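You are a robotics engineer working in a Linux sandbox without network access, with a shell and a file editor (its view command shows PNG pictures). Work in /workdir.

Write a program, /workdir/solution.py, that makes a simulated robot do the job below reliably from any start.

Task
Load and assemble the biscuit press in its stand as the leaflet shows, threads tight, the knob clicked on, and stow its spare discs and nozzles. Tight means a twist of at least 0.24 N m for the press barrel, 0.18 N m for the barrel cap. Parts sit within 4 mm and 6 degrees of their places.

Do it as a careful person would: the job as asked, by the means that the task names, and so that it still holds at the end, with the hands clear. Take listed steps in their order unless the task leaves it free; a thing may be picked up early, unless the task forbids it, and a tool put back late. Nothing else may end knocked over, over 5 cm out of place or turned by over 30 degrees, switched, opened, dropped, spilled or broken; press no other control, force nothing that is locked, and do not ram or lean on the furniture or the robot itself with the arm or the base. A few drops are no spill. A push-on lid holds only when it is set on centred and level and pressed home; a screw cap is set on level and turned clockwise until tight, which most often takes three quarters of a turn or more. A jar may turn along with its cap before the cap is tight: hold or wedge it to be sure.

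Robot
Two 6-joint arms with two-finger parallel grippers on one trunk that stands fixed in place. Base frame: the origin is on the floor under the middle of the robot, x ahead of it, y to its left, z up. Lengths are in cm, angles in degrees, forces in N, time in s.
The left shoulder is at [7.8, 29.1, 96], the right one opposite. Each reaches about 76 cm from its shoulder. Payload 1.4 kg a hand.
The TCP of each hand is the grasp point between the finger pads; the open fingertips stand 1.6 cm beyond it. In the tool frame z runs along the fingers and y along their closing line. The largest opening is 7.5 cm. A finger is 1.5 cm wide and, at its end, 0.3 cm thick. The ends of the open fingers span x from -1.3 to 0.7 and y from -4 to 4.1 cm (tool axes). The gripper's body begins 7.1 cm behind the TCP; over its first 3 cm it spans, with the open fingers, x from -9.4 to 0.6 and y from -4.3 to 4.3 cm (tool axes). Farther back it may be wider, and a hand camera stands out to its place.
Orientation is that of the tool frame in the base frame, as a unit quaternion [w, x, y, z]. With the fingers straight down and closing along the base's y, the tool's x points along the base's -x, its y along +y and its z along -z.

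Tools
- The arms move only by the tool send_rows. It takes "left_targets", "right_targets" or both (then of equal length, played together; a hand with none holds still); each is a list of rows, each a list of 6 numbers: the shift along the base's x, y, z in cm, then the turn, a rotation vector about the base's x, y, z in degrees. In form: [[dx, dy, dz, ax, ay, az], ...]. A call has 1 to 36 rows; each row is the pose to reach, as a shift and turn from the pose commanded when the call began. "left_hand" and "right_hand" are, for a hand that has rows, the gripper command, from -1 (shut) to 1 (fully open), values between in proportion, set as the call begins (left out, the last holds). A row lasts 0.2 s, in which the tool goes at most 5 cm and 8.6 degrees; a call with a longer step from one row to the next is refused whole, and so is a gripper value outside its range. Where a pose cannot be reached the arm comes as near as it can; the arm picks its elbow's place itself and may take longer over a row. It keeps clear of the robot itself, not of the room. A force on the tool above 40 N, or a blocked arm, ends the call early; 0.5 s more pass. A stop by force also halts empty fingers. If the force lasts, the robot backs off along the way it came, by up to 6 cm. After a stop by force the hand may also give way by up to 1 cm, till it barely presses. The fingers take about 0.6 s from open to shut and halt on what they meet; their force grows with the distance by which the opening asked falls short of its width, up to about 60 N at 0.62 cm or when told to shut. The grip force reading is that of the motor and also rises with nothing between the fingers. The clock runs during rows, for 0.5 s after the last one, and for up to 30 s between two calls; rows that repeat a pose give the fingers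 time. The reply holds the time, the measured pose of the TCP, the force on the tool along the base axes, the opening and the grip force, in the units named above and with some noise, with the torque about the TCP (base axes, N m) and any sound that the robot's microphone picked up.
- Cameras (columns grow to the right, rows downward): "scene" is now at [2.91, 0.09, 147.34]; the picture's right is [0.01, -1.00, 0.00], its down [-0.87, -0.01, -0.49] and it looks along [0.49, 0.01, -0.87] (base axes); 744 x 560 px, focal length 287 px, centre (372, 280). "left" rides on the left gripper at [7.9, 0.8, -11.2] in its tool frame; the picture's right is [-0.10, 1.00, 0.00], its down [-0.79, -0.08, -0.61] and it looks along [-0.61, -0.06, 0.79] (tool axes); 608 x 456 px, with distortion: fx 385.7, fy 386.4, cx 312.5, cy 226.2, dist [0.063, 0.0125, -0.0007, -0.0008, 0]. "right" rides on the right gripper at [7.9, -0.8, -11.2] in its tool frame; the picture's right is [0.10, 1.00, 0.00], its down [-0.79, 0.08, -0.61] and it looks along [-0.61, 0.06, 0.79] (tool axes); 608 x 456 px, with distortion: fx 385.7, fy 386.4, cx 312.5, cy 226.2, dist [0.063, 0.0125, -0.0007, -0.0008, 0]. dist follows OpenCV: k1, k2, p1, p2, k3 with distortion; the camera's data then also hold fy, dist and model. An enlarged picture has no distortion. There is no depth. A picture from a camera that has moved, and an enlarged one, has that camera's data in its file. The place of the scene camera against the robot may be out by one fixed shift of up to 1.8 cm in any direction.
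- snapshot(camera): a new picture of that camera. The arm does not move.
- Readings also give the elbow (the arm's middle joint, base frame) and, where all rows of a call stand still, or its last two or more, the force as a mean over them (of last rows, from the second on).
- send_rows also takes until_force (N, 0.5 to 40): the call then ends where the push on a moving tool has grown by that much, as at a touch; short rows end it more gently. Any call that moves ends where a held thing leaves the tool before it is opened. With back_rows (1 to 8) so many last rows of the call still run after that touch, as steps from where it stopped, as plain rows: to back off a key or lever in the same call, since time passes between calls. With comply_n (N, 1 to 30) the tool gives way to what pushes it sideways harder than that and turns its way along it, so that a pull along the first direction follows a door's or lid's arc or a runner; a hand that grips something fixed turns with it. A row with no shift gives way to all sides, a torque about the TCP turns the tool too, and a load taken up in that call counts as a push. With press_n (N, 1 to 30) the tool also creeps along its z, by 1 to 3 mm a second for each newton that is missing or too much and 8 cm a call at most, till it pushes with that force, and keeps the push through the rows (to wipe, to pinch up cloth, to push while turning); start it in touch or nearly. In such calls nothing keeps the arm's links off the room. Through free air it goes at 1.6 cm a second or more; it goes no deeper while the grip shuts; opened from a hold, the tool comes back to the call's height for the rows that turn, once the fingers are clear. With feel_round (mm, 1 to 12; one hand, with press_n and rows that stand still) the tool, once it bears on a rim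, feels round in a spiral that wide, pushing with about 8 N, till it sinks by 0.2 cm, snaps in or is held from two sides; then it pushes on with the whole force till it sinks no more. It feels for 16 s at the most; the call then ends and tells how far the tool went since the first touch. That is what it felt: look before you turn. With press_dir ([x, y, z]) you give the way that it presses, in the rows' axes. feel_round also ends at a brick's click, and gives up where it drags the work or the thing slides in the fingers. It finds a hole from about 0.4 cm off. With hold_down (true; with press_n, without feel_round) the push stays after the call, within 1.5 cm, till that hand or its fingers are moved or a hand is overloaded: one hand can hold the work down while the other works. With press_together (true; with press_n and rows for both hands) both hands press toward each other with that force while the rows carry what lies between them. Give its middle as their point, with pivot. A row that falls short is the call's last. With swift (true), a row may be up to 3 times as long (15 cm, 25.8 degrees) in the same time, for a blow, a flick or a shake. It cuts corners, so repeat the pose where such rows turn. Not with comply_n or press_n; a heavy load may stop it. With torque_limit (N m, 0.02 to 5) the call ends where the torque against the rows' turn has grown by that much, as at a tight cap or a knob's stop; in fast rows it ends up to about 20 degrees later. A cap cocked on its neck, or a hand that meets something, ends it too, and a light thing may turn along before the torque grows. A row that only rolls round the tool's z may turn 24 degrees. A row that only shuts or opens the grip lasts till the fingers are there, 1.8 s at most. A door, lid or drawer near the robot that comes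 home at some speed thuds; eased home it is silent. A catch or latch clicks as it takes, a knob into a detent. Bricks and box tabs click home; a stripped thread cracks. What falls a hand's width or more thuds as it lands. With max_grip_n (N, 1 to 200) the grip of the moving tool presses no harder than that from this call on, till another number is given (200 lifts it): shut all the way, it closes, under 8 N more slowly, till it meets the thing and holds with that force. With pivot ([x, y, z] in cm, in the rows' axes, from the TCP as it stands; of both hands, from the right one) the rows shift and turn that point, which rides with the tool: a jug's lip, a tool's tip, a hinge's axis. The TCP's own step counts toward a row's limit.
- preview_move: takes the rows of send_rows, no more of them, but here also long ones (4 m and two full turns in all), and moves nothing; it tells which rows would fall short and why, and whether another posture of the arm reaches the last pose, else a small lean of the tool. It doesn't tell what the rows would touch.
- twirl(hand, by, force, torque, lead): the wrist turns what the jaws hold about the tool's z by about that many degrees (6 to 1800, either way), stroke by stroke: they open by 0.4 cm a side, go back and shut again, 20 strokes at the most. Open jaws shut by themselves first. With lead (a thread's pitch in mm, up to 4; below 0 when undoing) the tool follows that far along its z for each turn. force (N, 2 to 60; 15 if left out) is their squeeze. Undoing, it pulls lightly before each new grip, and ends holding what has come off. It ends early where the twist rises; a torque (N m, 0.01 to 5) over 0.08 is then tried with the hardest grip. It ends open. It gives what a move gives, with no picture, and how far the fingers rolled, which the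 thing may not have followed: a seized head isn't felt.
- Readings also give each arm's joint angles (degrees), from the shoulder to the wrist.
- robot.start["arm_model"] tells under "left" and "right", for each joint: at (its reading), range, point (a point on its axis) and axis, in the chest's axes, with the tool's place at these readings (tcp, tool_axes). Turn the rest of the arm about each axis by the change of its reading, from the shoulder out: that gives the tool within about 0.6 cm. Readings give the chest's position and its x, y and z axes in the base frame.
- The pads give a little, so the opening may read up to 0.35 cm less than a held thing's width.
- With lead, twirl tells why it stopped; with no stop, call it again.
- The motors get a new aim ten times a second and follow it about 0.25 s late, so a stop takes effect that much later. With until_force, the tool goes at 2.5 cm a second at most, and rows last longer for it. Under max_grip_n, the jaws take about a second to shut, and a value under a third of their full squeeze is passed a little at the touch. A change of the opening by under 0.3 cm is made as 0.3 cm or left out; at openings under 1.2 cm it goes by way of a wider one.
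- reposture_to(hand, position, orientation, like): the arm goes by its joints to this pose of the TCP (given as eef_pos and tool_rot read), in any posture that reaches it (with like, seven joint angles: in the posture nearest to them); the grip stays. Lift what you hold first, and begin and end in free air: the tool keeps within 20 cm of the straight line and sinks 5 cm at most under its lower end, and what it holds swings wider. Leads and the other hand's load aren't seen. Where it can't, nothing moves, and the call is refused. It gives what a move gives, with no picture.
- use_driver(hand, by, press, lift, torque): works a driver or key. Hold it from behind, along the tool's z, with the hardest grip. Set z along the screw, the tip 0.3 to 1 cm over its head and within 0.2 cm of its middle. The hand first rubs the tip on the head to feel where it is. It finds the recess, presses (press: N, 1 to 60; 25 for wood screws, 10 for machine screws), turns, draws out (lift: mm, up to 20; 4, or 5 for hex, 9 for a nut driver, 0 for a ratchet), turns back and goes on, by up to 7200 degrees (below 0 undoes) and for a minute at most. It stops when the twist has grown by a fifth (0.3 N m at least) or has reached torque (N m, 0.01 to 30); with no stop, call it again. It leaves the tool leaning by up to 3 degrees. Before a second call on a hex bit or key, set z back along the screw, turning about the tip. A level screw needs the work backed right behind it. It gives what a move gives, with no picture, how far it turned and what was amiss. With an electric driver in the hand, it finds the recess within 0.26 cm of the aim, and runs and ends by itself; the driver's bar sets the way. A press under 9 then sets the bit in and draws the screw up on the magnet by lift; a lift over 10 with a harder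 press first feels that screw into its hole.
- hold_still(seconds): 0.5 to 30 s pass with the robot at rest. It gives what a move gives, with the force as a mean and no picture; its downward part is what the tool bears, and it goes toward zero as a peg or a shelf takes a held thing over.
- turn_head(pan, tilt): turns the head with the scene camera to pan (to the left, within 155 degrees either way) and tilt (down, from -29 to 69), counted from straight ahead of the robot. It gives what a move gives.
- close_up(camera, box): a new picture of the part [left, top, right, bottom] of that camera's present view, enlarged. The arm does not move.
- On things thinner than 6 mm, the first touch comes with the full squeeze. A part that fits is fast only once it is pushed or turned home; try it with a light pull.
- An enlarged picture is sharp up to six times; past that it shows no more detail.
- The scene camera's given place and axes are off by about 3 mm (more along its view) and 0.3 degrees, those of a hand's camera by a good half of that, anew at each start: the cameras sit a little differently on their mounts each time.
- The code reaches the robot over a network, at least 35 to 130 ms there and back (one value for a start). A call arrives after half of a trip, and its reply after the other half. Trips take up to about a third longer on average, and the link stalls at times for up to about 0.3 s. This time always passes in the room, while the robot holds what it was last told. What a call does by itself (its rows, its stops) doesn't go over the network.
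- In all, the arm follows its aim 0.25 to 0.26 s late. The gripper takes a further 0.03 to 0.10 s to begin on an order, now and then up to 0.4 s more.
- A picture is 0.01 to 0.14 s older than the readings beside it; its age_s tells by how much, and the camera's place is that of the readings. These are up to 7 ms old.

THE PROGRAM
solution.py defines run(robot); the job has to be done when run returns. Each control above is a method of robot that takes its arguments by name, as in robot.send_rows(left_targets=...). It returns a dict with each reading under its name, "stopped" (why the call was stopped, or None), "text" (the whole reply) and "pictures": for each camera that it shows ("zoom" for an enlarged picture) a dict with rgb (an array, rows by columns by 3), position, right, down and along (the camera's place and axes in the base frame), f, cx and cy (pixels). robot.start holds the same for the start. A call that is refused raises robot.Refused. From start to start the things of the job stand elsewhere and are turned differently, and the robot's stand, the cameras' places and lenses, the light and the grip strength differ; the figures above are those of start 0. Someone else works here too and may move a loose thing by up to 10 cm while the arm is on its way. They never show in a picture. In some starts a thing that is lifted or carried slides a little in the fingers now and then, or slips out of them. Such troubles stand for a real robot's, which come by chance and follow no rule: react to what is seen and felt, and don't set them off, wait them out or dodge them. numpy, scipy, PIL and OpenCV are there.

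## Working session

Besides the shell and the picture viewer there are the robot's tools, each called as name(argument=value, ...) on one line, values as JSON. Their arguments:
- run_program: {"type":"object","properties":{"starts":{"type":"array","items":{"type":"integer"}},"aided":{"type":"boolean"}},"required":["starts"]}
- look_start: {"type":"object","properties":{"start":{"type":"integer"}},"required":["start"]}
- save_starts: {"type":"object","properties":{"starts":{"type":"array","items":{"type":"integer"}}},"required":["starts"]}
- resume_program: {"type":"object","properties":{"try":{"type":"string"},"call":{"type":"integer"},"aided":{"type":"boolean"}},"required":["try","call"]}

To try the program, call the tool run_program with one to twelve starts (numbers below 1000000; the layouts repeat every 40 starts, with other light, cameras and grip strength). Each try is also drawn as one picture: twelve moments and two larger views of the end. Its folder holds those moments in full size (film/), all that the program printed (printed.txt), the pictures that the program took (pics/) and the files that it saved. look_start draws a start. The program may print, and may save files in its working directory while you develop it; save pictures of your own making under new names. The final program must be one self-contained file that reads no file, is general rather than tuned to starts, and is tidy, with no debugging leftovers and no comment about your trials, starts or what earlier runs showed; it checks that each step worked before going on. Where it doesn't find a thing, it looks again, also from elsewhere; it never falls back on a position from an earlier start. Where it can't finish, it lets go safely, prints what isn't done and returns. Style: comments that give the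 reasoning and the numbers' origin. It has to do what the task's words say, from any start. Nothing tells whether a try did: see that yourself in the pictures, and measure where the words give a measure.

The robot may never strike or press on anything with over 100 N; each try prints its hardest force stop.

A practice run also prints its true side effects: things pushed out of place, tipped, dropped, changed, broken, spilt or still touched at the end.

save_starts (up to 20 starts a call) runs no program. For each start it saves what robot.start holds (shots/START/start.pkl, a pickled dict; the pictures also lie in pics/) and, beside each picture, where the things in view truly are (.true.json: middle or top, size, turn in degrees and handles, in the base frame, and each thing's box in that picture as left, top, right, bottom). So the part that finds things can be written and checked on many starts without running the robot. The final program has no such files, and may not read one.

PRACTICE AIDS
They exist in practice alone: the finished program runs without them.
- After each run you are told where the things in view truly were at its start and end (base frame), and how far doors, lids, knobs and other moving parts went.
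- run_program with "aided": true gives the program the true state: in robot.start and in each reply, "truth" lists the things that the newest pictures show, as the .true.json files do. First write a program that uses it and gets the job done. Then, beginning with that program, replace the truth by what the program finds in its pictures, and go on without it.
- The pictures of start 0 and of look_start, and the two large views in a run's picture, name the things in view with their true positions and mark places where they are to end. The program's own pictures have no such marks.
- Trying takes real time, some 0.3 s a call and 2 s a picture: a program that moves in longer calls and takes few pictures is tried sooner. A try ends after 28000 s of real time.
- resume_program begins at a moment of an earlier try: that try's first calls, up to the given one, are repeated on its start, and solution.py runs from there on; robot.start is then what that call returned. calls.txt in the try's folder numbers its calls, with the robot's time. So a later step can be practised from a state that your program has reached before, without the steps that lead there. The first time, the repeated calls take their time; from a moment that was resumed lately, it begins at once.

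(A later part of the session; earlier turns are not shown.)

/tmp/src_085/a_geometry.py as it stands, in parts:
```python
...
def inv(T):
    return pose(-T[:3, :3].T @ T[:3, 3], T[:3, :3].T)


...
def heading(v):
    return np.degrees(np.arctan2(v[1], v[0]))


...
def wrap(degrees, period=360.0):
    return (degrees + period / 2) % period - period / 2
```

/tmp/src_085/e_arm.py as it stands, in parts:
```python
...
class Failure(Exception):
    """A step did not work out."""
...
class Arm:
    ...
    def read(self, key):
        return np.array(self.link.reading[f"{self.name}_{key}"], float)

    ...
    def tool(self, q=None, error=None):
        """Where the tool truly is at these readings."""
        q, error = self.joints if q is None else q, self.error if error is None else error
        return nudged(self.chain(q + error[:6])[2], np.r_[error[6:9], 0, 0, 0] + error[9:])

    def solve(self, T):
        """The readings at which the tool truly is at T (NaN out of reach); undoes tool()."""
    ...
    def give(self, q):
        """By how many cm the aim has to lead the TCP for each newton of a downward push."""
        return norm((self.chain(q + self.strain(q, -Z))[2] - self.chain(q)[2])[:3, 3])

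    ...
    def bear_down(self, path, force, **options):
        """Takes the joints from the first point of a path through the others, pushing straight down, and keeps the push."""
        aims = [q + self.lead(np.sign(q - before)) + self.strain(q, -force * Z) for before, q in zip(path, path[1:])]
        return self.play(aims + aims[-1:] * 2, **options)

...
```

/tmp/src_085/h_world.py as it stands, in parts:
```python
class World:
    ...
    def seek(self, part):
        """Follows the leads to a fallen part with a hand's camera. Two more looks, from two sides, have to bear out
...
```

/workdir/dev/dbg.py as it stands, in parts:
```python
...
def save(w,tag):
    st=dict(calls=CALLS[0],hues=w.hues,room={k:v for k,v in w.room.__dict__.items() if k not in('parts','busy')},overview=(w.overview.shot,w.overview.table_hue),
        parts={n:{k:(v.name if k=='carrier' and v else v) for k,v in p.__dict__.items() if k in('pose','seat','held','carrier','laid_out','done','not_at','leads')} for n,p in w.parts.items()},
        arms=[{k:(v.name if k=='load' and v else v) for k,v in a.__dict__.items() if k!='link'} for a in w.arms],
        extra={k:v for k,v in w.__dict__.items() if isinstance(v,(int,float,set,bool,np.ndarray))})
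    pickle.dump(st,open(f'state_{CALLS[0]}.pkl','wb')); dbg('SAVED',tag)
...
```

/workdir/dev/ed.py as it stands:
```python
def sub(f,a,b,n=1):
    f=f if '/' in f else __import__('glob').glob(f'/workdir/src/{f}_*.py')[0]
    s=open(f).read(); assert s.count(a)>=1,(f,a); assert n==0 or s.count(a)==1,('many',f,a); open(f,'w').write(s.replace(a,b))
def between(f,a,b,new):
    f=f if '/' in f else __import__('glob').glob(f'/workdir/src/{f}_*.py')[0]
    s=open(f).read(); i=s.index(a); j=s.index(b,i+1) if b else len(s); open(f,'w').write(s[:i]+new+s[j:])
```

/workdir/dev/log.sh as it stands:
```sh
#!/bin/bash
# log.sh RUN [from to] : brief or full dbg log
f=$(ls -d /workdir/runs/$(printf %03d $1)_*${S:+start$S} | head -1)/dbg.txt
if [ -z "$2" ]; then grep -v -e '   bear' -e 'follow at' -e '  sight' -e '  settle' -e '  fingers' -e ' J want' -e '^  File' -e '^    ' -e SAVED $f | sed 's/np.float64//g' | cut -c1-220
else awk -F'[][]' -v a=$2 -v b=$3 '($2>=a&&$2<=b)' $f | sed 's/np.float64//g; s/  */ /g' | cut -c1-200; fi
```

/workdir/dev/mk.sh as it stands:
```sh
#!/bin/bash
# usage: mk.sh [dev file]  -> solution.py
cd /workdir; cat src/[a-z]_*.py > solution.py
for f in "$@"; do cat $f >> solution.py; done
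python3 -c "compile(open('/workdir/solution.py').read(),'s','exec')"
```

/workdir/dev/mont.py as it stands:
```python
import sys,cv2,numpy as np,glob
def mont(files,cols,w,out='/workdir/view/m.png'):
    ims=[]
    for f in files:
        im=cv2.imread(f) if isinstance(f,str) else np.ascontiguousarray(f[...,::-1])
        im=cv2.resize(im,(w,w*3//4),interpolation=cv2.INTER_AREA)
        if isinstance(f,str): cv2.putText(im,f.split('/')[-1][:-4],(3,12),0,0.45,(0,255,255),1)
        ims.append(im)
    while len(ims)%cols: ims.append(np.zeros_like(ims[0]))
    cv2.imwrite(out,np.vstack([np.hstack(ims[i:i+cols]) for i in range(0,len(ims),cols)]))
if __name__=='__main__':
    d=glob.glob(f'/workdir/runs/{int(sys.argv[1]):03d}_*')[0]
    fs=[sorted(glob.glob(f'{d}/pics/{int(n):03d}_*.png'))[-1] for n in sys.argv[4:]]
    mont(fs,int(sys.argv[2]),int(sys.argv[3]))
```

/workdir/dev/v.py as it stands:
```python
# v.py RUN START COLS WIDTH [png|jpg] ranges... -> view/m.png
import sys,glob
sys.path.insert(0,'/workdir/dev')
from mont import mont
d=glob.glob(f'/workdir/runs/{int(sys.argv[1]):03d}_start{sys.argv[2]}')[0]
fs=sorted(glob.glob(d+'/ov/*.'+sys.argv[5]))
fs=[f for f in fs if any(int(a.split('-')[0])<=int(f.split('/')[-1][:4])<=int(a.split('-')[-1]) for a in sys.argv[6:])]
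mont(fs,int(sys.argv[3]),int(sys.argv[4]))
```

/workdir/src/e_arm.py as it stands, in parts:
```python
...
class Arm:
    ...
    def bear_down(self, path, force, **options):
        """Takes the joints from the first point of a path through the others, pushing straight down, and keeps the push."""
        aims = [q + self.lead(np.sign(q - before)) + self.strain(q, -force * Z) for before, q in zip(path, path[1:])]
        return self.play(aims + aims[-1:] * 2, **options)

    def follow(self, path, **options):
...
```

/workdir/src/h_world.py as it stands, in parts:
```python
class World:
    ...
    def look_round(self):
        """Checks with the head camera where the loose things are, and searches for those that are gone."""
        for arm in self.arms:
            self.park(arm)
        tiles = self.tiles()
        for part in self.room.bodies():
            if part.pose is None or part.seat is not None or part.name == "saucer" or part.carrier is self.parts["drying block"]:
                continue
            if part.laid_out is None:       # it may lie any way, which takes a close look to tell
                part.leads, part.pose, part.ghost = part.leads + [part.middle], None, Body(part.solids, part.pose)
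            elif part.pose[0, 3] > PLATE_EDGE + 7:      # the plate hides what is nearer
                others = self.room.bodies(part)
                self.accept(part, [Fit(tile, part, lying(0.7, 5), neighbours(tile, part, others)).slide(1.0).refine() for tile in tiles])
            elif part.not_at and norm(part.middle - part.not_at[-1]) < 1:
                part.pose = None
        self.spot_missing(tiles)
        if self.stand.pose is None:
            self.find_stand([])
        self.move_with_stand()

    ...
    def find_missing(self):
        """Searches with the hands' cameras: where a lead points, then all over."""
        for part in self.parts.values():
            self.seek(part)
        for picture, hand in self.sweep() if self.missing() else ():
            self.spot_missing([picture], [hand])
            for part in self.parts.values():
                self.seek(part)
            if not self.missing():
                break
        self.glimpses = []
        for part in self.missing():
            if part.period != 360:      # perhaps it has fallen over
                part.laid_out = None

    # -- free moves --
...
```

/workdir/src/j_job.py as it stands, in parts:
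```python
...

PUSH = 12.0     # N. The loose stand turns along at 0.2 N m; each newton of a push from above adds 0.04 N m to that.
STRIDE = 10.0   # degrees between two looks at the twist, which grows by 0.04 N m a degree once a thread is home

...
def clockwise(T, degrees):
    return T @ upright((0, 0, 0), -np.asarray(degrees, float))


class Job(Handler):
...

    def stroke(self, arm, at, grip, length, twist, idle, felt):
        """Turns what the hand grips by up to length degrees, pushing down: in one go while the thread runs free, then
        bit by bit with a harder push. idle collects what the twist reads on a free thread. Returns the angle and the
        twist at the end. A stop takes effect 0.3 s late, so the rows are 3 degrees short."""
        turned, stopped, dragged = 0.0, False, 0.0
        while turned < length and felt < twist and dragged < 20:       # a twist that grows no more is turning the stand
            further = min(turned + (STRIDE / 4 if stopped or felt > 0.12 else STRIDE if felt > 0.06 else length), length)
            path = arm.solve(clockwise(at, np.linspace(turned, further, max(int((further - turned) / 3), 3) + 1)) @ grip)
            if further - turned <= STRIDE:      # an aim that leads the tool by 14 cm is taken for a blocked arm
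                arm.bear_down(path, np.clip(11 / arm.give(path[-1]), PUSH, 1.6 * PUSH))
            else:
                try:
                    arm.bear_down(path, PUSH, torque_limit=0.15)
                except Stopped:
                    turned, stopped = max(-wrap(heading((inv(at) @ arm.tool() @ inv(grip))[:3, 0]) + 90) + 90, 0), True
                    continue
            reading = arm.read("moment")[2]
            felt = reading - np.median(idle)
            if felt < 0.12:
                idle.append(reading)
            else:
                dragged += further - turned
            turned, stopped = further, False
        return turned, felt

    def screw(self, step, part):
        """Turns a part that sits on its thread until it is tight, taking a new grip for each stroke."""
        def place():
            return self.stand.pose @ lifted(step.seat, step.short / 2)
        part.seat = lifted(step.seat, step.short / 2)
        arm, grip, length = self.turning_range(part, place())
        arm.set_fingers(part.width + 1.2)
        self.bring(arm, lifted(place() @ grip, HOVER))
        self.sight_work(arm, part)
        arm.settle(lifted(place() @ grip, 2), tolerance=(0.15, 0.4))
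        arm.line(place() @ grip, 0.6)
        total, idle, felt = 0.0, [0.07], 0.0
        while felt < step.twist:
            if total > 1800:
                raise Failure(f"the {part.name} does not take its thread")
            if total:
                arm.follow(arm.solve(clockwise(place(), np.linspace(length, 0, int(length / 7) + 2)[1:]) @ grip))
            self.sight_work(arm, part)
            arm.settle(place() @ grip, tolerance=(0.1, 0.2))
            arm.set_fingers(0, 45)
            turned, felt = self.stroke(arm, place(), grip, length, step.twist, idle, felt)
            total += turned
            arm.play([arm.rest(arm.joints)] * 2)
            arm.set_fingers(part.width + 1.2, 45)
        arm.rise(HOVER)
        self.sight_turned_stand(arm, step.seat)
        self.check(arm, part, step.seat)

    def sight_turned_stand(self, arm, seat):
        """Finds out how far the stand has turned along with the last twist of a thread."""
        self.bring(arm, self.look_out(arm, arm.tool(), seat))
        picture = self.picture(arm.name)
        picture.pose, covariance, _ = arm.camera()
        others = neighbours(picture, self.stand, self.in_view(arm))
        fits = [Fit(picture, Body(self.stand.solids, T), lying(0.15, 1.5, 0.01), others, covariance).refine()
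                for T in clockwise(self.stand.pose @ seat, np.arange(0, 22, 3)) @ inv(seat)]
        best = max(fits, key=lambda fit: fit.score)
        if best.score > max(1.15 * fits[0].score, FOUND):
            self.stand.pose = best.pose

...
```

```bash
cd /workdir; cat > /tmp/e.py <<'EOF'
exec(open('/workdir/dev/ed.py').read())
sub('j','''PUSH = 12.0     # N. The loose stand turns along at 0.2 N m; each newton of a push from above adds 0.04 N m to that.
''','''PUSH = 18.0     # N. The loose stand turns along at 0.2 N m; each newton of a push from above adds 0.04 N m to that.
''')
between('j','    def stroke(self','    def screw(self','''    def stroke(self, arm, at, grip, length, twist, idle, felt):
        """Turns what the hand grips by up to length degrees, pushing down: in one go while the thread runs free,
        then bit by bit. idle collects what the twist reads on a free thread. Returns the angle and the twist at the end.
        A stop takes effect 0.3 s late, so the rows are 3 degrees short: the twist then overshoots by under 0.2 N m."""
        turned, stopped, free = 0.0, False, 0.0
        while turned < length and felt < twist:
            if turned > free + 2 * STRIDE:      # enough to tighten it twice over
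                raise Failure("the stand turns along")
            further = min(turned + (STRIDE / 4 if stopped or felt > 0.12 else STRIDE if felt > 0.06 else length), length)
            path = arm.solve(clockwise(at, np.linspace(turned, further, max(int((further - turned) / 3), 3) + 1)) @ grip)
            try:
                arm.bear_down(path, PUSH, **{"torque_limit": 0.18} if further - turned > STRIDE else {})
            except Stopped:
                if further - turned <= STRIDE:
                    raise
                turned = free = max(90 - wrap(heading((inv(at) @ arm.tool() @ inv(grip))[:3, 0]) + 90), 0)
                stopped = True
                continue
            turned, stopped, reading = further, False, arm.read("moment")[2]
            felt = reading - np.median(idle)
            if felt < 0.12:
                idle.append(reading)
                free = turned
        return turned, felt

''')
sub('j','np.arange(0, 22, 3)','np.arange(0, 40, 3)')
sub('e','''        """Takes the joints from the first point of a path through the others, pushing straight down, and keeps the push."""
''','''        """Takes the joints from the first point of a path through the others, pushing straight down, and keeps the push.
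        The robot takes an arm for blocked if the aim leads by 14 cm, so a soft posture pushes less than asked."""
        force = min(force, 11 / max(self.give(q) for q in path))
''')
EOF
python3 /tmp/e.py; grep -n "def wrap" -A3 src/a_geometry.py; cat src/d_parts.py | sed -n 1,155p
```

```text
100:def wrap(degrees, period=360.0):
101-    return (degrees + period / 2) % period - period / 2
102-

# ---------------------------------------------------------------------------
# The things of the job. Sizes are measured from enlarged camera pictures. A
# part's z axis points up as it sits in the press; its origin is at its foot.
# ---------------------------------------------------------------------------

BOARD = 2.2     # the stand's top face, above the table
SOCKET, SLOTS, PEGS = (-5.8, 0), ((2.5, 2.4), (2.5, -2.4)), ((8.3, 2.4), (8.3, -2.4))
PEDESTAL, BLOCK_SLOTS = (-3.8, 0), ((3.5, 2.2), (3.5, -2.2))
DISC_RADIUS = 2.2


def slot_walls(x, y, floor):
    return [wall for side in (-1, 1) for wall in (
        block("wood", (x, y + side * 0.55, floor + 0.8), (5.4, 0.4, 1.6)),
        block("wood", (x + side * 2.465, y, floor + 0.8), (0.47, 0.7, 1.6)))]


def stand_solids():
    hexagon = dict(bore=2.87, at=SOCKET, sides=6, bore_sides=6)
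    solids = [block("wood", (0, 0, BOARD - 0.9), (20.96, 9.5, 1.8)),
              turned("wood", BOARD, BOARD + 0.6, 3.52, edges="b", **hexagon),
              turned("grey", BOARD + 0.6, BOARD + 0.62, 3.52, edges="t", **hexagon)]
    for slot, peg in zip(SLOTS, PEGS):
        solids += slot_walls(*slot, BOARD) + [turned("wood", BOARD, BOARD + 0.8, 0.83, at=peg),
                                              turned("wood", BOARD + 0.8, BOARD + 1.17, 0.83, 0.55, at=peg, edges="ft")]
    return solids


def block_solids():
    return [block("wood", (0, 0, 0.6), (14, 8, 1.2)), turned("wood", 1.2, 2.2, 1.3, at=PEDESTAL, edges=""),
            *slot_walls(*BLOCK_SLOTS[0], 1.2), *slot_walls(*BLOCK_SLOTS[1], 1.2)]


def dough_solids(sides=0):
    return [turned("dough", *section, sides=sides, edges=edges)
            for *section, edges in ((0, 1.2, 1.67, 1.75, "bf"), (1.2, 3.65, 1.75, "f"), (3.65, 4.85, 1.75, 1.67, "ft"))]


def squashed_dough(direction, width):
    """The dough between the pads: even the lightest grip flattens it by a fifth."""
    M, solids = np.eye(3) - (1 - width / 3.5) * np.outer(direction, direction), []
    for solid in dough_solids(24):
        solids.append(hull("dough", solid.corners @ M))
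        solids[-1].lines = np.array(solid.lines) @ M
    return solids


def finger_solids(opening):
    """Both fingers and the gripper's body, in the tool frame. A finger is a tapering plate,
    given by z, front edge, back edge and thickness of five sections."""
    sections = ((1.6, 0.68, -0.69, 0.15), (-1.09, 0.57, -2.68, 0.74), (-2.56, 0.72, -3.56, 1.16),
                (-4.52, 0.7, -4.77, 2.01), (-6.2, 0.7, -6.5, 2.4))
    solids = [block("black", (-4.3, 0, -9), (10.4, 18, 5.8))]
    solids[0].lines = []
    for side in (-1, 1):
        corners = np.array([[(x, side * (opening / 2 + 0.04 + y), z) for x, y in ((front, thick), (back, 0), (front, 0), (back, 0.5 * thick))]
                            for z, front, back, thick in sections])
        for k in range(4):
            solids.append(hull("black", corners[k:k + 2].reshape(-1, 3)))
            # The edges that stand out against the table as the hand's camera sees them.
            solids[-1].lines = [corners[k:k + 2, 0]] * (k < 3) + [corners[k:k + 2, 1]] * (k < 2) + [corners[0, 1:3]] * (k == 0)
    return solids


class Part(Body):
    """colour: the material to search for, and mark: its height on the part.
    grips: heights on the axis that the pads close on, the usual one first; reach: how far the fingertips go past that point.
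    width: the opening there; shut: the opening that is asked for, and squeeze: the most force in N to get there.
    period: the turn about z after which the part looks the same (0 if it is round)."""

    def __init__(self, name, solids, colour, mark, grips=(0,), reach=0.0, width=0.0, shut=0.0, squeeze=25, period=0, two_sided=False):
        super().__init__(solids, None)
        self.name, self.colour, self.mark, self.period, self.two_sided = name, colour, mark, period, two_sided
        self.grips, self.grip, self.reach, self.width, self.shut, self.squeeze = grips, grips[0], reach, width, shut, squeeze
        self.height, self.radius = self.corners[:, 2].max(), norm(self.corners[:, :2], axis=1).max()
        self.laid_out = pose()      # how it lies on the table at the start
        self.carrier = None         # what it lies on, if that is not the table
        self.seat = None            # its pose in the stand's frame, once it is in place
        self.not_at = []            # places where a close look did not find it
        self.leads = []             # places where it may have fallen, still to be looked at
        self.ghost = None           # a body where it may still be, to keep clear of until it is found
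        self.done = False           # whether its step of the leaflet is finished

    @property
    def middle(self):
        return apply(self.pose, Z * self.height / 2)

    @property
    def end_over_end(self):
        return pose(Z * self.height, about(0, 180))

    @property
    def tilt(self):
        return angle(self.pose[:3, 2], Z)


def make_parts():
    def disc(colour):
        return Part(f"{colour} disc", [turned(colour, 0, 0.4, DISC_RADIUS - 0.02)], colour, 0.4, [0.2], 0.2, 4.4, two_sided=True)

    def nozzle(name):
        return Part(name, [turned("mirror", 0, 1.29, 1.25), turned("mirror", 1.29, 3.8, 1.25, 0.54, bore=0.44, edges="ft"),
                           turned("hollow", 3.7, 3.78, 0.44, edges="")], "steel", 2.6, [0.9], 0.55, 2.5)

    parts = [
        Part("stand", stand_solids(), "wood", BOARD, period=360),
        Part("drying block", block_solids(), "wood", 1.2, period=360),
        Part("saucer", [turned("white", 0, 1.1, 2.8, 4.2, bore=2.6, edges="t")], "white", 0.8),
        Part("ring", [turned("teal", 0, 0.4, 2.8, bore=1.8, sides=6), turned("teal", 0.4, 1.6, 2.8, bore=2.3, sides=6)],
             "teal", 1.2, [1.3, 0.8, 0.3], 0.35, 5.6, period=60),
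        Part("cap", [turned("teal", 0, 1.2, 2.7, bore=2.27), turned("teal", 1.2, 1.5, 2.7, bore=0.48)], "teal", 1.2, [0.9, 0.4], 0.6, 5.4),
        Part("barrel", [turned("glass", 0.01, 10, 2.2, bore=2.0, edges="f"), turned("teal", 1.3, 2.0, 2.23, bore=2.15, edges="bt"),
                        *(turned("thread", *ends, 2.28, bore=2.16, edges="bt") for ends in ((0, 0.57), (9.5, 9.95)))],
             "teal", 1.65, [8.6, 5, 1.5], 1.0, 4.4),
        # Soft food keeps a dent from about 7 N on. A light grip comes out a newton or two harder than asked,
        # and far harder when the gripper reacts late; so the fingers are also told to stop where it takes about 7 N.
        Part("dough", dough_solids(), "dough", 3.5, [3.3], 0.8, 3.5, shut=2.7, squeeze=3.5, two_sided=True),
        Part("plunger", [turned("plastic", 0, 0.67, 1.9), turned("mirror", 0.67, 9.07, 0.4, edges="ft"),
                         turned("mirror", 9.07, 9.2, 0.4, 0.28, edges="t")], "white", 0.6, [8, 5.5, 3.5], 1.2, 0.8),
        Part("knob", [turned("plastic", 0, 1.57, 1.08, 1.14, edges="bf"), turned("plastic", 1.57, 2.52, 1.8),
                      turned("plastic", 2.52, 2.72, 1.8, 1.6, edges="ft"), turned("plastic", 2.72, 2.9, 1.6, 1.35, edges="t")],
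             "white", 2.5, [2.1, 1.7], 0.8, 3.6),
        disc("red"), disc("blue"), disc("yellow"), nozzle("first nozzle"), nozzle("second nozzle")]
    parts = {part.name: part for part in parts}
    parts["barrel"].laid_out, parts["dough"].laid_out = resting_poses(parts["barrel"])[1], pose(0.4 * Z)
    for name in ("saucer", "red disc", "blue disc", "yellow disc"):     # found by way of the dough and the drying block
        parts[name].laid_out = None
        parts["dough" if name == "saucer" else name].carrier = parts["saucer" if name == "saucer" else "drying block"]
    return parts


def on_edge(x, y, floor):
    """A disc standing in a slot that runs along x."""
    return pose((x, y + 0.2, floor + DISC_RADIUS), about(0, 90))


def resting_poses(part):
    """The ways a round part can lie on a flat top at the origin: one for each long edge of its profile."""
    radii = part.corners[:, 0] if part.period else norm(part.corners[:, :2], axis=1)
    profile = np.c_[np.r_[radii, -radii], np.tile(part.corners[:, 2], 2)].round(3)
    outline, poses = ConvexHull(profile), []
    lengths = norm(np.diff(profile[outline.simplices], axis=1)[:, 0], axis=1)
    for length, (out, up, offset) in sorted(zip(lengths, outline.equations), key=lambda edge: -edge[0]):
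        if out > -1e-6 and length > 0.9 and not (part.two_sided and up > 0.99):
            R = about(1, np.degrees(np.arctan2(out, -up)))
            if all(angle(R[:, 2], T[:3, 2]) > 8 for T in poses):
                poses.append(pose((-R[0, 2] * part.mark, 0, -offset), R))
    return sorted(poses, key=lambda T: -T[2, 2])


def leaning_poses(part):
    """Poses at every tilt, with the lowest point on a flat top at the origin."""
    turns = (about(1, np.arange(20, 91 if part.two_sided else 161, 20))[:, None] @ about(2, np.arange(0, part.period or 1, 30))).reshape(-1, 3, 3)
    return [pose((-R[0, 2] * part.mark, 0, -(part.corners @ R[2]).min()), R) for R in turns]
```

```bash
cd /workdir; S=66 dev/log.sh 85 | sed -n 1,40p | cut -c1-330
```

```text
[19] {'stand': [49.6, 4.3, 76.0], 'drying block': [48.6, -16.6, 75.5], 'saucer': [35.8, 9.6, 74.7], 'ring': [48.6, 43.1, 75.0], 'cap': [41.6, 31.7, 74.9], 'barrel': [65.2, 33.2, 76.7], 'dough': [35.8, 9.6, 77.0], 'plunge
[21] find_missing [] 0.0s
[30] take ('left', (0.4), 'tilt', (0.0)) 0.4s
[31] TEXT send_rows stopped in row 20 (left hand): the held thing left the tool; the commanded pose is now the measured one ["left joints allow a turn about the tool's z of: [20.0, -50.0]", 'stopped in row 20 (left hand)
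[32] PRINT At the ring: the left arm was stopped: stopped in row 20 (left hand): the held thing left the tool; the commanded pose is now the measured one.
[40]   fallen ring 21s [((0.01), (0.16), [62.8, -32.2, 77.4], 92), ((0.0), (0.0), [65.6, -32.8, 77.8], 100), ((0.0), (0.0), [65.1, -32.1, 77.6], 90)]
[40]   fallen ring 16s [((0.73), (0.73), [50.4, 22.7, 76.2], 159), ((0.73), (0.73), [50.4, 22.7, 76.1], 159), ((0.56), (0.56), [49.9, 22.6, 76.7], 88)]
[40]   fallen ring 26s [((0.07), (0.08), [62.4, -30.9, 77.7], 121)]
[40]   fallen ring 31s [((0.73), (0.73), [50.4, 22.7, 76.2], 159), ((0.73), (0.73), [50.3, 22.7, 76.2], 159), ((0.53), (0.53), [49.5, 22.4, 77.3], 89)]
[40] look_round {'stand': [50, 4, 76], 'drying': [49, -17, 76], 'saucer': [36, 10, 75], 'ring': [50, 23, 76], 'cap': [42, 32, 75], 'barrel': [65, 33, 77], 'dough': [36, 10, 77], 'plunge': None, 'knob': [32, 27, 76], 'red
[45]   fallen ring 24s [((0.34), (0.72), [50.1, 22.8, 76.3], 159), ((0.34), (0.72), [50.1, 22.8, 76.3], 159), ((0.34), (0.72), [50.1, 22.8, 76.3], 159)]
[49] SEEK ring [[58.0, 16.0, 76.0], [50.0, 23.0, 76.0]] -> ([49.9, 22.5, 76.2], 'tilt', 159, 'hd', 164) 25s d ring[49.7, 22.6, 75.1]y155t159
[115] find_missing ['plunger'] 31.3s
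[153] lower 0.1093256584823763 0.0s
[168] take ('left', (0.3), 'tilt', (0.0)) 2.3s
[181] lower 0.006854528540003457 0.1s
[182] gauge ring True sc 0.60 load [-5.8   0.02  2.27] d ring[50.7, 9.7, 76.1]y-105t1
[185] seated? ring (array([ 0.04, -0.  ,  0.03]), (1.1)) 
[185] DONE ring t=436 d ring[50.7, 9.7, 76.0]y-105t0
[187] Traceback (most recent call last):
RuntimeError: long search

[187] TIMES {'reposture_to': [9.0, 12.0], 'send_rows': [118.0, 194.0], 'turn_head': [1.0, 1.0], 'snapshot': [51.0, 39.0], 'close_up': [8.0, 6.0]} cpu 154 wall 424
```

```bash
cd /workdir; cat > /tmp/e.py <<'EOF'
exec(open('/workdir/dev/ed.py').read())
sub('d','''        self.not_at = []            # places''','''        self.last_seen = None       # its middle before the head camera last looked for it
        self.not_at = []            # places''')
sub('h','''            if part.laid_out is None:       # it may lie any way, which takes a close look to tell
''','''            part.last_seen = part.middle
            if part.laid_out is None:       # it may lie any way, which takes a close look to tell
''')
sub('h','''            if part.period != 360:      # perhaps it has fallen over
                part.laid_out = None
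''','''            if part.period != 360 and part.laid_out is not None:      # perhaps it has fallen over
                part.laid_out, part.carrier, part.leads = None, None, [] if part.last_seen is None else [part.last_seen]
                self.seek(part)
''')
EOF
python3 /tmp/e.py; sed -i "s/'not_at','leads')/'not_at','leads','last_seen')/" dev/dbg.py; dev/mk.sh dev/dbg.py dev/exp11.py; echo 085_start66/state_19.pkl > dev/resume.txt; S=46 dev/log.sh 85 | grep -e DONE -e take -e PRINT | cut -c1-100; ls runs/085_start46/ov | wc -l
```

```text
[30] take ('left', (0.2), 'tilt', (0.0)) 0.4s
[46] DONE ring t=99 d ring[49.9, 17.7, 76.0]y148t0
[60] take ('left', (0.0), 'tilt', (0.0)) 0.5s
[81] DONE red disc t=156 n disc[49.8, 17.6, 75.8]y-52t0 n disc[45.9, -11.0, 76.4]y-90t93 n disc[41.5
[122] take ('left', (0.0), 'tilt', (0.0)) 6.2s
[210] DONE barrel t=479 barrel[49.9, 17.7, 81.0]y-139t0 el cap[50.5, 33.2, 73.7]y-45t0
[223] take ('left', (0.1), 'tilt', (0.0)) 0.7s
[240] DONE dough t=534 h roll[50.0, 17.9, 78.5]y120t0
[250] take ('left', (0.5), 'tilt', (15.0)) 0.4s
[272] DONE plunger t=595 lunger[49.9, 17.6, 85.6]y-158t0 r knob[59.3, 38.9, 74.4]y-77t0
[284] take ('left', (0.7), 'tilt', (8.0)) 0.5s
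[371] DONE cap t=853 el cap[49.9, 17.7, 85.8]y-59t0
[385] take ('left', (0.9), 'tilt', (15.0)) 0.5s
[435] DONE knob t=973 r knob[49.9, 17.7, 90.5]y-104t0
[451] take ('right', (2.6), 'tilt', (50.0)) 0.4s
[471] DONE blue disc t=1037 n disc[50.0, 17.6, 75.8]y-55t0 n disc[46.1, -11.0, 76.4]y-90t85 n disc[5
[484] take ('right', (1.2), 'tilt', (30.0)) 0.4s
[500] DONE yellow disc t=1084 n disc[50.0, 17.6, 75.8]y-55t0 n disc[47.3, 9.6, 77.4]y-95t85 n disc[5
[518] take ('right', (3.0), 'tilt', (23.0)) 0.5s
[543] DONE first nozzle t=1160 nozzle[49.6, -17.3, 74.9]y-178t0 nozzle[51.8, 3.5, 77.1]y10t0
[559] take ('right', (1.0), 'tilt', (8.0)) 0.6s
[575] DONE second nozzle t=1212 nozzle[47.0, 3.7, 77.1]y-130t0 nozzle[51.8, 3.5, 77.1]y10t0
[579] PRINT The press is assembled.
343
```

run_program(starts=[66,68,69,70], aided=true)

```text
start 66: the program ran to its end; ended at 1531 s after 788 calls; force stops 0; side effects: none; picture: runs/087_start66/film.png
truly, at the start (base frame, cm): press stand middle [49.1, 4.1, 74.9], turned -105.0 degrees; six-sided end ring middle [47.8, 42.8, 73.8], turned -13.0 degrees; pattern disc middle [47.5, -12.8, 75.4], turned -80.0 degrees; pattern disc middle [50.8, -19.6, 76.4], turned -80.0 degrees; pattern disc middle [46.5, -20.4, 76.4], turned -80.0 degrees; chilled dough roll middle [35.3, 9.5, 75.9], turned 89.0 degrees; plunger middle [52.3, 20.6, 77.6], turned -29.0 degrees; piping nozzle middle [36.4, -16.1, 74.9], turned -113.0 degrees; piping nozzle middle [33.7, -9.3, 74.9], turned 46.0 degrees; press barrel middle [64.7, 33.2, 75.3], turned 140.0 degrees; barrel cap middle [40.9, 31.4, 73.7], turned 162.0 degrees; plunger knob middle [31.8, 26.3, 74.4], turned 84.0 degrees; saucer middle [35.3, 9.5, 73.6], turned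 89.0 degrees; drying block middle [48.2, -16.5, 74.4], turned -80.0 degrees; pineapple biscuit middle [32.4, 53.6, 74.5], turned -70.0 degrees; leaflet middle [67.9, 4.0, 86.3], turned -90.0 degrees
truly, at the end (base frame, cm): press stand middle [49.2, 4.1, 74.9], turned -106.0 degrees; six-sided end ring middle [50.8, 9.7, 76.0], turned -107.0 degrees; pattern disc middle [50.8, 9.8, 75.8], turned -45.0 degrees; pattern disc middle [46.3, 2.2, 77.4], turned -109.0 degrees; pattern disc middle [50.9, 1.0, 77.4], turned -111.0 degrees; chilled dough roll middle [50.9, 9.8, 78.5], turned 63.0 degrees; plunger middle [50.8, 9.7, 85.5], turned -32.0 degrees; piping nozzle middle [44.6, -3.3, 77.1], turned -119.0 degrees; piping nozzle middle [49.3, -4.5, 77.1], turned -10.0 degrees; press barrel middle [50.8, 9.7, 81.0], turned -166.0 degrees; barrel cap middle [50.8, 9.7, 85.8], turned 105.0 degrees; plunger knob middle [50.8, 9.7, 90.4], turned 162.0 degrees; pineapple biscuit middle [32.4, 53.6, 74.5], turned -70.0 degrees; pineapple biscuit middle [32.4, 59.5, 74.5], turned -110.0 degrees; pineapple biscuit middle [38.2, 53.6, 74.5], turned 170.0 degrees; biscuit sheet middle [35.3, 59.5, 73.4], turned -90.0 degrees
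At the barrel: the left arm was stopped: stopped in row 10 (left hand): the held thing left the tool; the commanded pose is now the measured one.
The press is assembled.

start 68: the program ran to its end; ended at 2031 s after 819 calls; force stops 0; side effects: none; picture: runs/087_start68/film.png
truly, at the start (base frame, cm): press stand middle [45.8, -8.1, 74.9], turned 88.0 degrees; six-sided end ring middle [31.1, 19.3, 73.8], turned 146.0 degrees; pattern disc middle [40.9, -27.8, 75.4], turned -88.0 degrees; pattern disc middle [43.3, -35.0, 76.4], turned -88.0 degrees; pattern disc middle [38.9, -35.2, 76.4], turned -88.0 degrees; chilled dough roll middle [33.4, -2.1, 75.9], turned 112.0 degrees; plunger middle [27.2, 8.0, 77.6], turned -134.0 degrees; piping nozzle middle [33.6, -14.9, 74.9], turned 137.0 degrees; piping nozzle middle [30.6, -25.6, 74.9], turned -114.0 degrees; press barrel middle [48.1, 15.0, 75.3], turned -115.0 degrees; barrel cap middle [50.0, 28.1, 73.7], turned -105.0 degrees; plunger knob middle [37.0, 27.8, 74.4], turned 29.0 degrees; drying block middle [41.1, -31.6, 74.4], turned -88.0 degrees; saucer middle [33.4, -2.1, 73.6], turned 112.0 degrees; leaflet middle [62.9, -6.0, 86.3], turned -90.0 degrees; pineapple biscuit middle [33.2, 43.6, 74.5], turned 170.0 degrees
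truly, at the end (base frame, cm): press stand middle [45.8, -8.1, 74.9], turned 88.0 degrees; six-sided end ring middle [45.5, -13.9, 76.0], turned 85.0 degrees; pattern disc middle [45.6, -13.9, 75.8], turned -66.0 degrees; pattern disc middle [43.3, -35.0, 76.4], turned -88.0 degrees; pattern disc middle [38.9, -35.2, 76.4], turned -88.0 degrees; chilled dough roll middle [45.7, -13.9, 78.5], turned 78.0 degrees; plunger middle [45.6, -13.9, 85.6], turned -170.0 degrees; piping nozzle middle [33.6, -14.9, 74.9], turned 137.0 degrees; piping nozzle middle [30.6, -25.6, 74.9], turned -114.0 degrees; press barrel middle [45.5, -13.9, 81.0], turned -96.0 degrees; barrel cap middle [45.5, -13.9, 85.8], turned 173.0 degrees; plunger knob middle [37.4, 28.2, 74.4], turned 31.0 degrees; pineapple biscuit middle [27.4, 49.5, 74.5], turned -110.0 degrees; pineapple biscuit middle [27.4, 43.6, 74.5], turned -70.0 degrees; pineapple biscuit middle [27.4, 55.4, 74.5], turned -150.0 degrees; pineapple biscuit middle [33.2, 49.5, 74.5], turned 130.0 degrees
At the knob: the stand is not where it was.
At the knob: the stand is not where it was.
At the knob: the stand is not where it was.
At the knob: the stand is not where it was.
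At the knob: the stand is not where it was.
At the knob: the stand is not where it was.
At the knob: the stand is not where it was.
At the knob: the stand is not where it was.
At the knob: the stand is not where it was.
At the knob: the stand is not where it was.
Not done: knob, blue disc, yellow disc, first nozzle, second nozzle.

start 69: the program ran to its end; ended at 1316 s after 661 calls; force stops 0; side effects: none; picture: runs/087_start69/film.png
truly, at the start (base frame, cm): press stand middle [47.3, 3.9, 74.9], turned -71.0 degrees; six-sided end ring middle [33.7, 22.1, 73.8], turned 162.0 degrees; pattern disc middle [47.4, -14.1, 75.4], turned -93.0 degrees; pattern disc middle [49.0, -21.5, 76.4], turned -93.0 degrees; pattern disc middle [44.6, -21.3, 76.4], turned -93.0 degrees; chilled dough roll middle [31.7, 9.5, 75.9], turned 101.0 degrees; plunger middle [33.5, -3.2, 77.6], turned 44.0 degrees; piping nozzle middle [33.7, -20.3, 74.9], turned 171.0 degrees; piping nozzle middle [39.7, -15.2, 74.9], turned 86.0 degrees; press barrel middle [44.5, 24.0, 75.3], turned 103.0 degrees; barrel cap middle [37.2, 36.0, 73.7], turned -46.0 degrees; plunger knob middle [50.6, 41.6, 74.4], turned -180.0 degrees; saucer middle [31.7, 9.5, 73.6], turned 101.0 degrees; leaflet middle [67.8, 2.5, 86.3], turned -87.0 degrees; drying block middle [47.1, -17.9, 74.4], turned -93.0 degrees
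truly, at the end (base frame, cm): press stand middle [47.3, 4.0, 74.9], turned -72.0 degrees; six-sided end ring middle [45.5, 9.4, 76.0], turned 168.0 degrees; pattern disc middle [45.6, 9.5, 75.8], turned -54.0 degrees; pattern disc middle [45.7, 0.7, 77.4], turned -69.0 degrees; pattern disc middle [50.3, 2.4, 77.4], turned -71.0 degrees; chilled dough roll middle [45.5, 9.4, 78.5], turned 125.0 degrees; plunger middle [45.5, 9.4, 85.6], turned 62.0 degrees; piping nozzle middle [52.1, -3.1, 77.1], turned 112.0 degrees; piping nozzle middle [47.8, -4.6, 77.1], turned 84.0 degrees; press barrel middle [45.5, 9.4, 81.0], turned -157.0 degrees; barrel cap middle [45.5, 9.4, 85.8], turned -56.0 degrees; plunger knob middle [45.5, 9.4, 90.5], turned 158.0 degrees; pineapple biscuit middle [32.4, 53.6, 74.5], turned -70.0 degrees; pineapple biscuit middle [32.4, 59.5, 74.5], turned -110.0 degrees; pineapple biscuit middle [38.2, 53.6, 74.5], turned 170.0 degrees; biscuit sheet middle [35.3, 59.5, 73.4], turned -90.0 degrees
At the first nozzle: the fingers did not close on the first nozzle.
The press is assembled.

start 70: the program ran to its end; ended at 1348 s after 650 calls; force stops 0; side effects: none; picture: runs/087_start70/film.png
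truly, at the start (base frame, cm): press stand middle [45.5, -7.1, 74.9], turned -90.0 degrees; six-sided end ring middle [38.9, 23.4, 73.8], turned 101.0 degrees; pattern disc middle [52.8, -35.0, 76.4], turned -100.0 degrees; pattern disc middle [48.5, -34.3, 76.4], turned -100.0 degrees; chilled dough roll middle [33.1, 1.9, 75.9], turned 99.0 degrees; plunger middle [43.8, 32.8, 77.6], turned -25.0 degrees; piping nozzle middle [35.3, -6.5, 74.9], turned -48.0 degrees; piping nozzle middle [40.0, -22.1, 74.9], turned 171.0 degrees; press barrel middle [41.9, 11.6, 75.3], turned 170.0 degrees; barrel cap middle [49.3, 21.6, 73.7], turned -69.0 degrees; plunger knob middle [63.1, 27.0, 74.4], turned -62.0 degrees; saucer middle [33.1, 1.9, 73.6], turned 99.0 degrees; pineapple biscuit middle [38.2, 43.6, 74.5], turned 170.0 degrees; pineapple biscuit middle [32.4, 43.6, 74.5], turned -70.0 degrees; drying block middle [51.3, -31.2, 74.4], turned -100.0 degrees; pineapple biscuit middle [38.2, 49.5, 74.5], turned 130.0 degrees
truly, at the end (base frame, cm): press stand middle [45.4, -7.2, 74.9], turned -90.0 degrees; six-sided end ring middle [45.4, -1.3, 76.0], turned 149.0 degrees; pattern disc middle [45.4, -1.3, 75.8], turned -61.0 degrees; pattern disc middle [42.9, -9.8, 77.4], turned 92.0 degrees; pattern disc middle [47.7, -9.8, 77.4], turned -88.0 degrees; chilled dough roll middle [45.5, -1.3, 78.5], turned 106.0 degrees; plunger middle [45.4, -1.3, 85.6], turned -86.0 degrees; piping nozzle middle [43.1, -15.5, 77.1], turned -60.0 degrees; piping nozzle middle [47.7, -15.4, 77.1], turned -179.0 degrees; press barrel middle [45.4, -1.3, 81.0], turned -20.0 degrees; barrel cap middle [45.4, -1.3, 85.8], turned -77.0 degrees; plunger knob middle [45.4, -1.3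, 90.5], turned -100.0 degrees; pineapple biscuit middle [32.4, 49.5, 74.5], turned -110.0 degrees; pineapple biscuit middle [32.4, 43.6, 74.5], turned -70.0 degrees; pineapple biscuit middle [32.4, 55.4, 74.5], turned -150.0 degrees; biscuit sheet middle [35.3, 49.5, 73.4], turned -90.0 degrees
At the cap: the cap is not where it was.
The press is assembled.
```

```bash
cd /workdir; S=68 dev/log.sh 87 | grep -e DONE -e take -e PRINT | cut -c1-100 | head -24; c=$(S=68 dev/log.sh 87 | grep 'stand is not' | head -1 | sed 's/\[\([0-9]*\)\].*/\1/'); S=68 dev/log.sh 87 $((c-8)) $((c+2)); python3 dev/v.py 87 68 2 600 jpg $((c-1))-$c
```

```text
[35] take ('right', (2.6), 'tilt', (23.0)) 0.5s
[48] DONE ring t=102 d ring[45.6, -13.8, 76.0]y88t0
[60] take ('right', (0.0), 'tilt', (0.0)) 0.5s
[78] DONE red disc t=147 n disc[45.5, -13.8, 75.8]y-63t0 n disc[43.3, -35.0, 76.4]y-88t93 n disc[38.
[121] take ('right', (0.0), 'tilt', (0.0)) 8.7s
[207] DONE barrel t=457 barrel[45.5, -13.9, 81.0]y-94t0 el cap[50.0, 28.1, 73.7]y-105t0
[218] take ('right', (0.2), 'tilt', (8.0)) 0.9s
[237] DONE dough t=509 h roll[45.7, -13.8, 78.5]y79t0
[249] take ('right', (0.5), 'tilt', (15.0)) 0.6s
[277] DONE plunger t=579 lunger[45.5, -14.0, 85.6]y-178t0 r knob[37.0, 27.8, 74.4]y29t0
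[296] take ('left', (5.2), 'tilt', (38.0)) 0.7s
[403] DONE cap t=891 el cap[45.5, -13.9, 85.8]y173t0
[420] take ('left', (3.1), 'tilt', (38.0)) 0.7s
[422] PRINT At the knob: the stand is not where it was.
[463] take ('left', (3.2), 'tilt', (38.0)) 0.7s
[465] PRINT At the knob: the stand is not where it was.
[504] take ('left', (3.1), 'tilt', (38.0)) 0.7s
[506] PRINT At the knob: the stand is not where it was.
[545] take ('left', (3.1), 'tilt', (38.0)) 0.7s
[547] PRINT At the knob: the stand is not where it was.
[587] take ('left', (3.1), 'tilt', (38.0)) 0.7s
[589] PRINT At the knob: the stand is not where it was.
[629] take ('left', (3.1), 'tilt', (38.0)) 0.6s
[631] PRINT At the knob: the stand is not where it was.
[414] settle 1 calls, miss [ 0.05 -0.08 0.12] [-0.42 -0.16 0.05]
[416] sight knob True sc 0.34 0.34/0.35 col 0.64 seen 20 cam [ 0. -0.04 -0.08 0.22 -0. -0.01] body [ 0.03 0.05 0. -0.19 -0.01 0.34]
[418] settle 2 calls, miss [ 0.03 -0.06 -0. ] [-0.94 -0.01 0.5 ]
[419] fingers 0.0 -> 3.44 22.2
[420] take ('left', (3.1), 'tilt', (38.0)) 0.7s
[422] sight stand False sc 0.00 0.00/0.00 col 0.60 seen 0 cam [0. 0. 0. 0. 0. 0.] body [0. 0. 0. 0. 0. 0.]
[422] PRINT At the knob: the stand is not where it was.
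```

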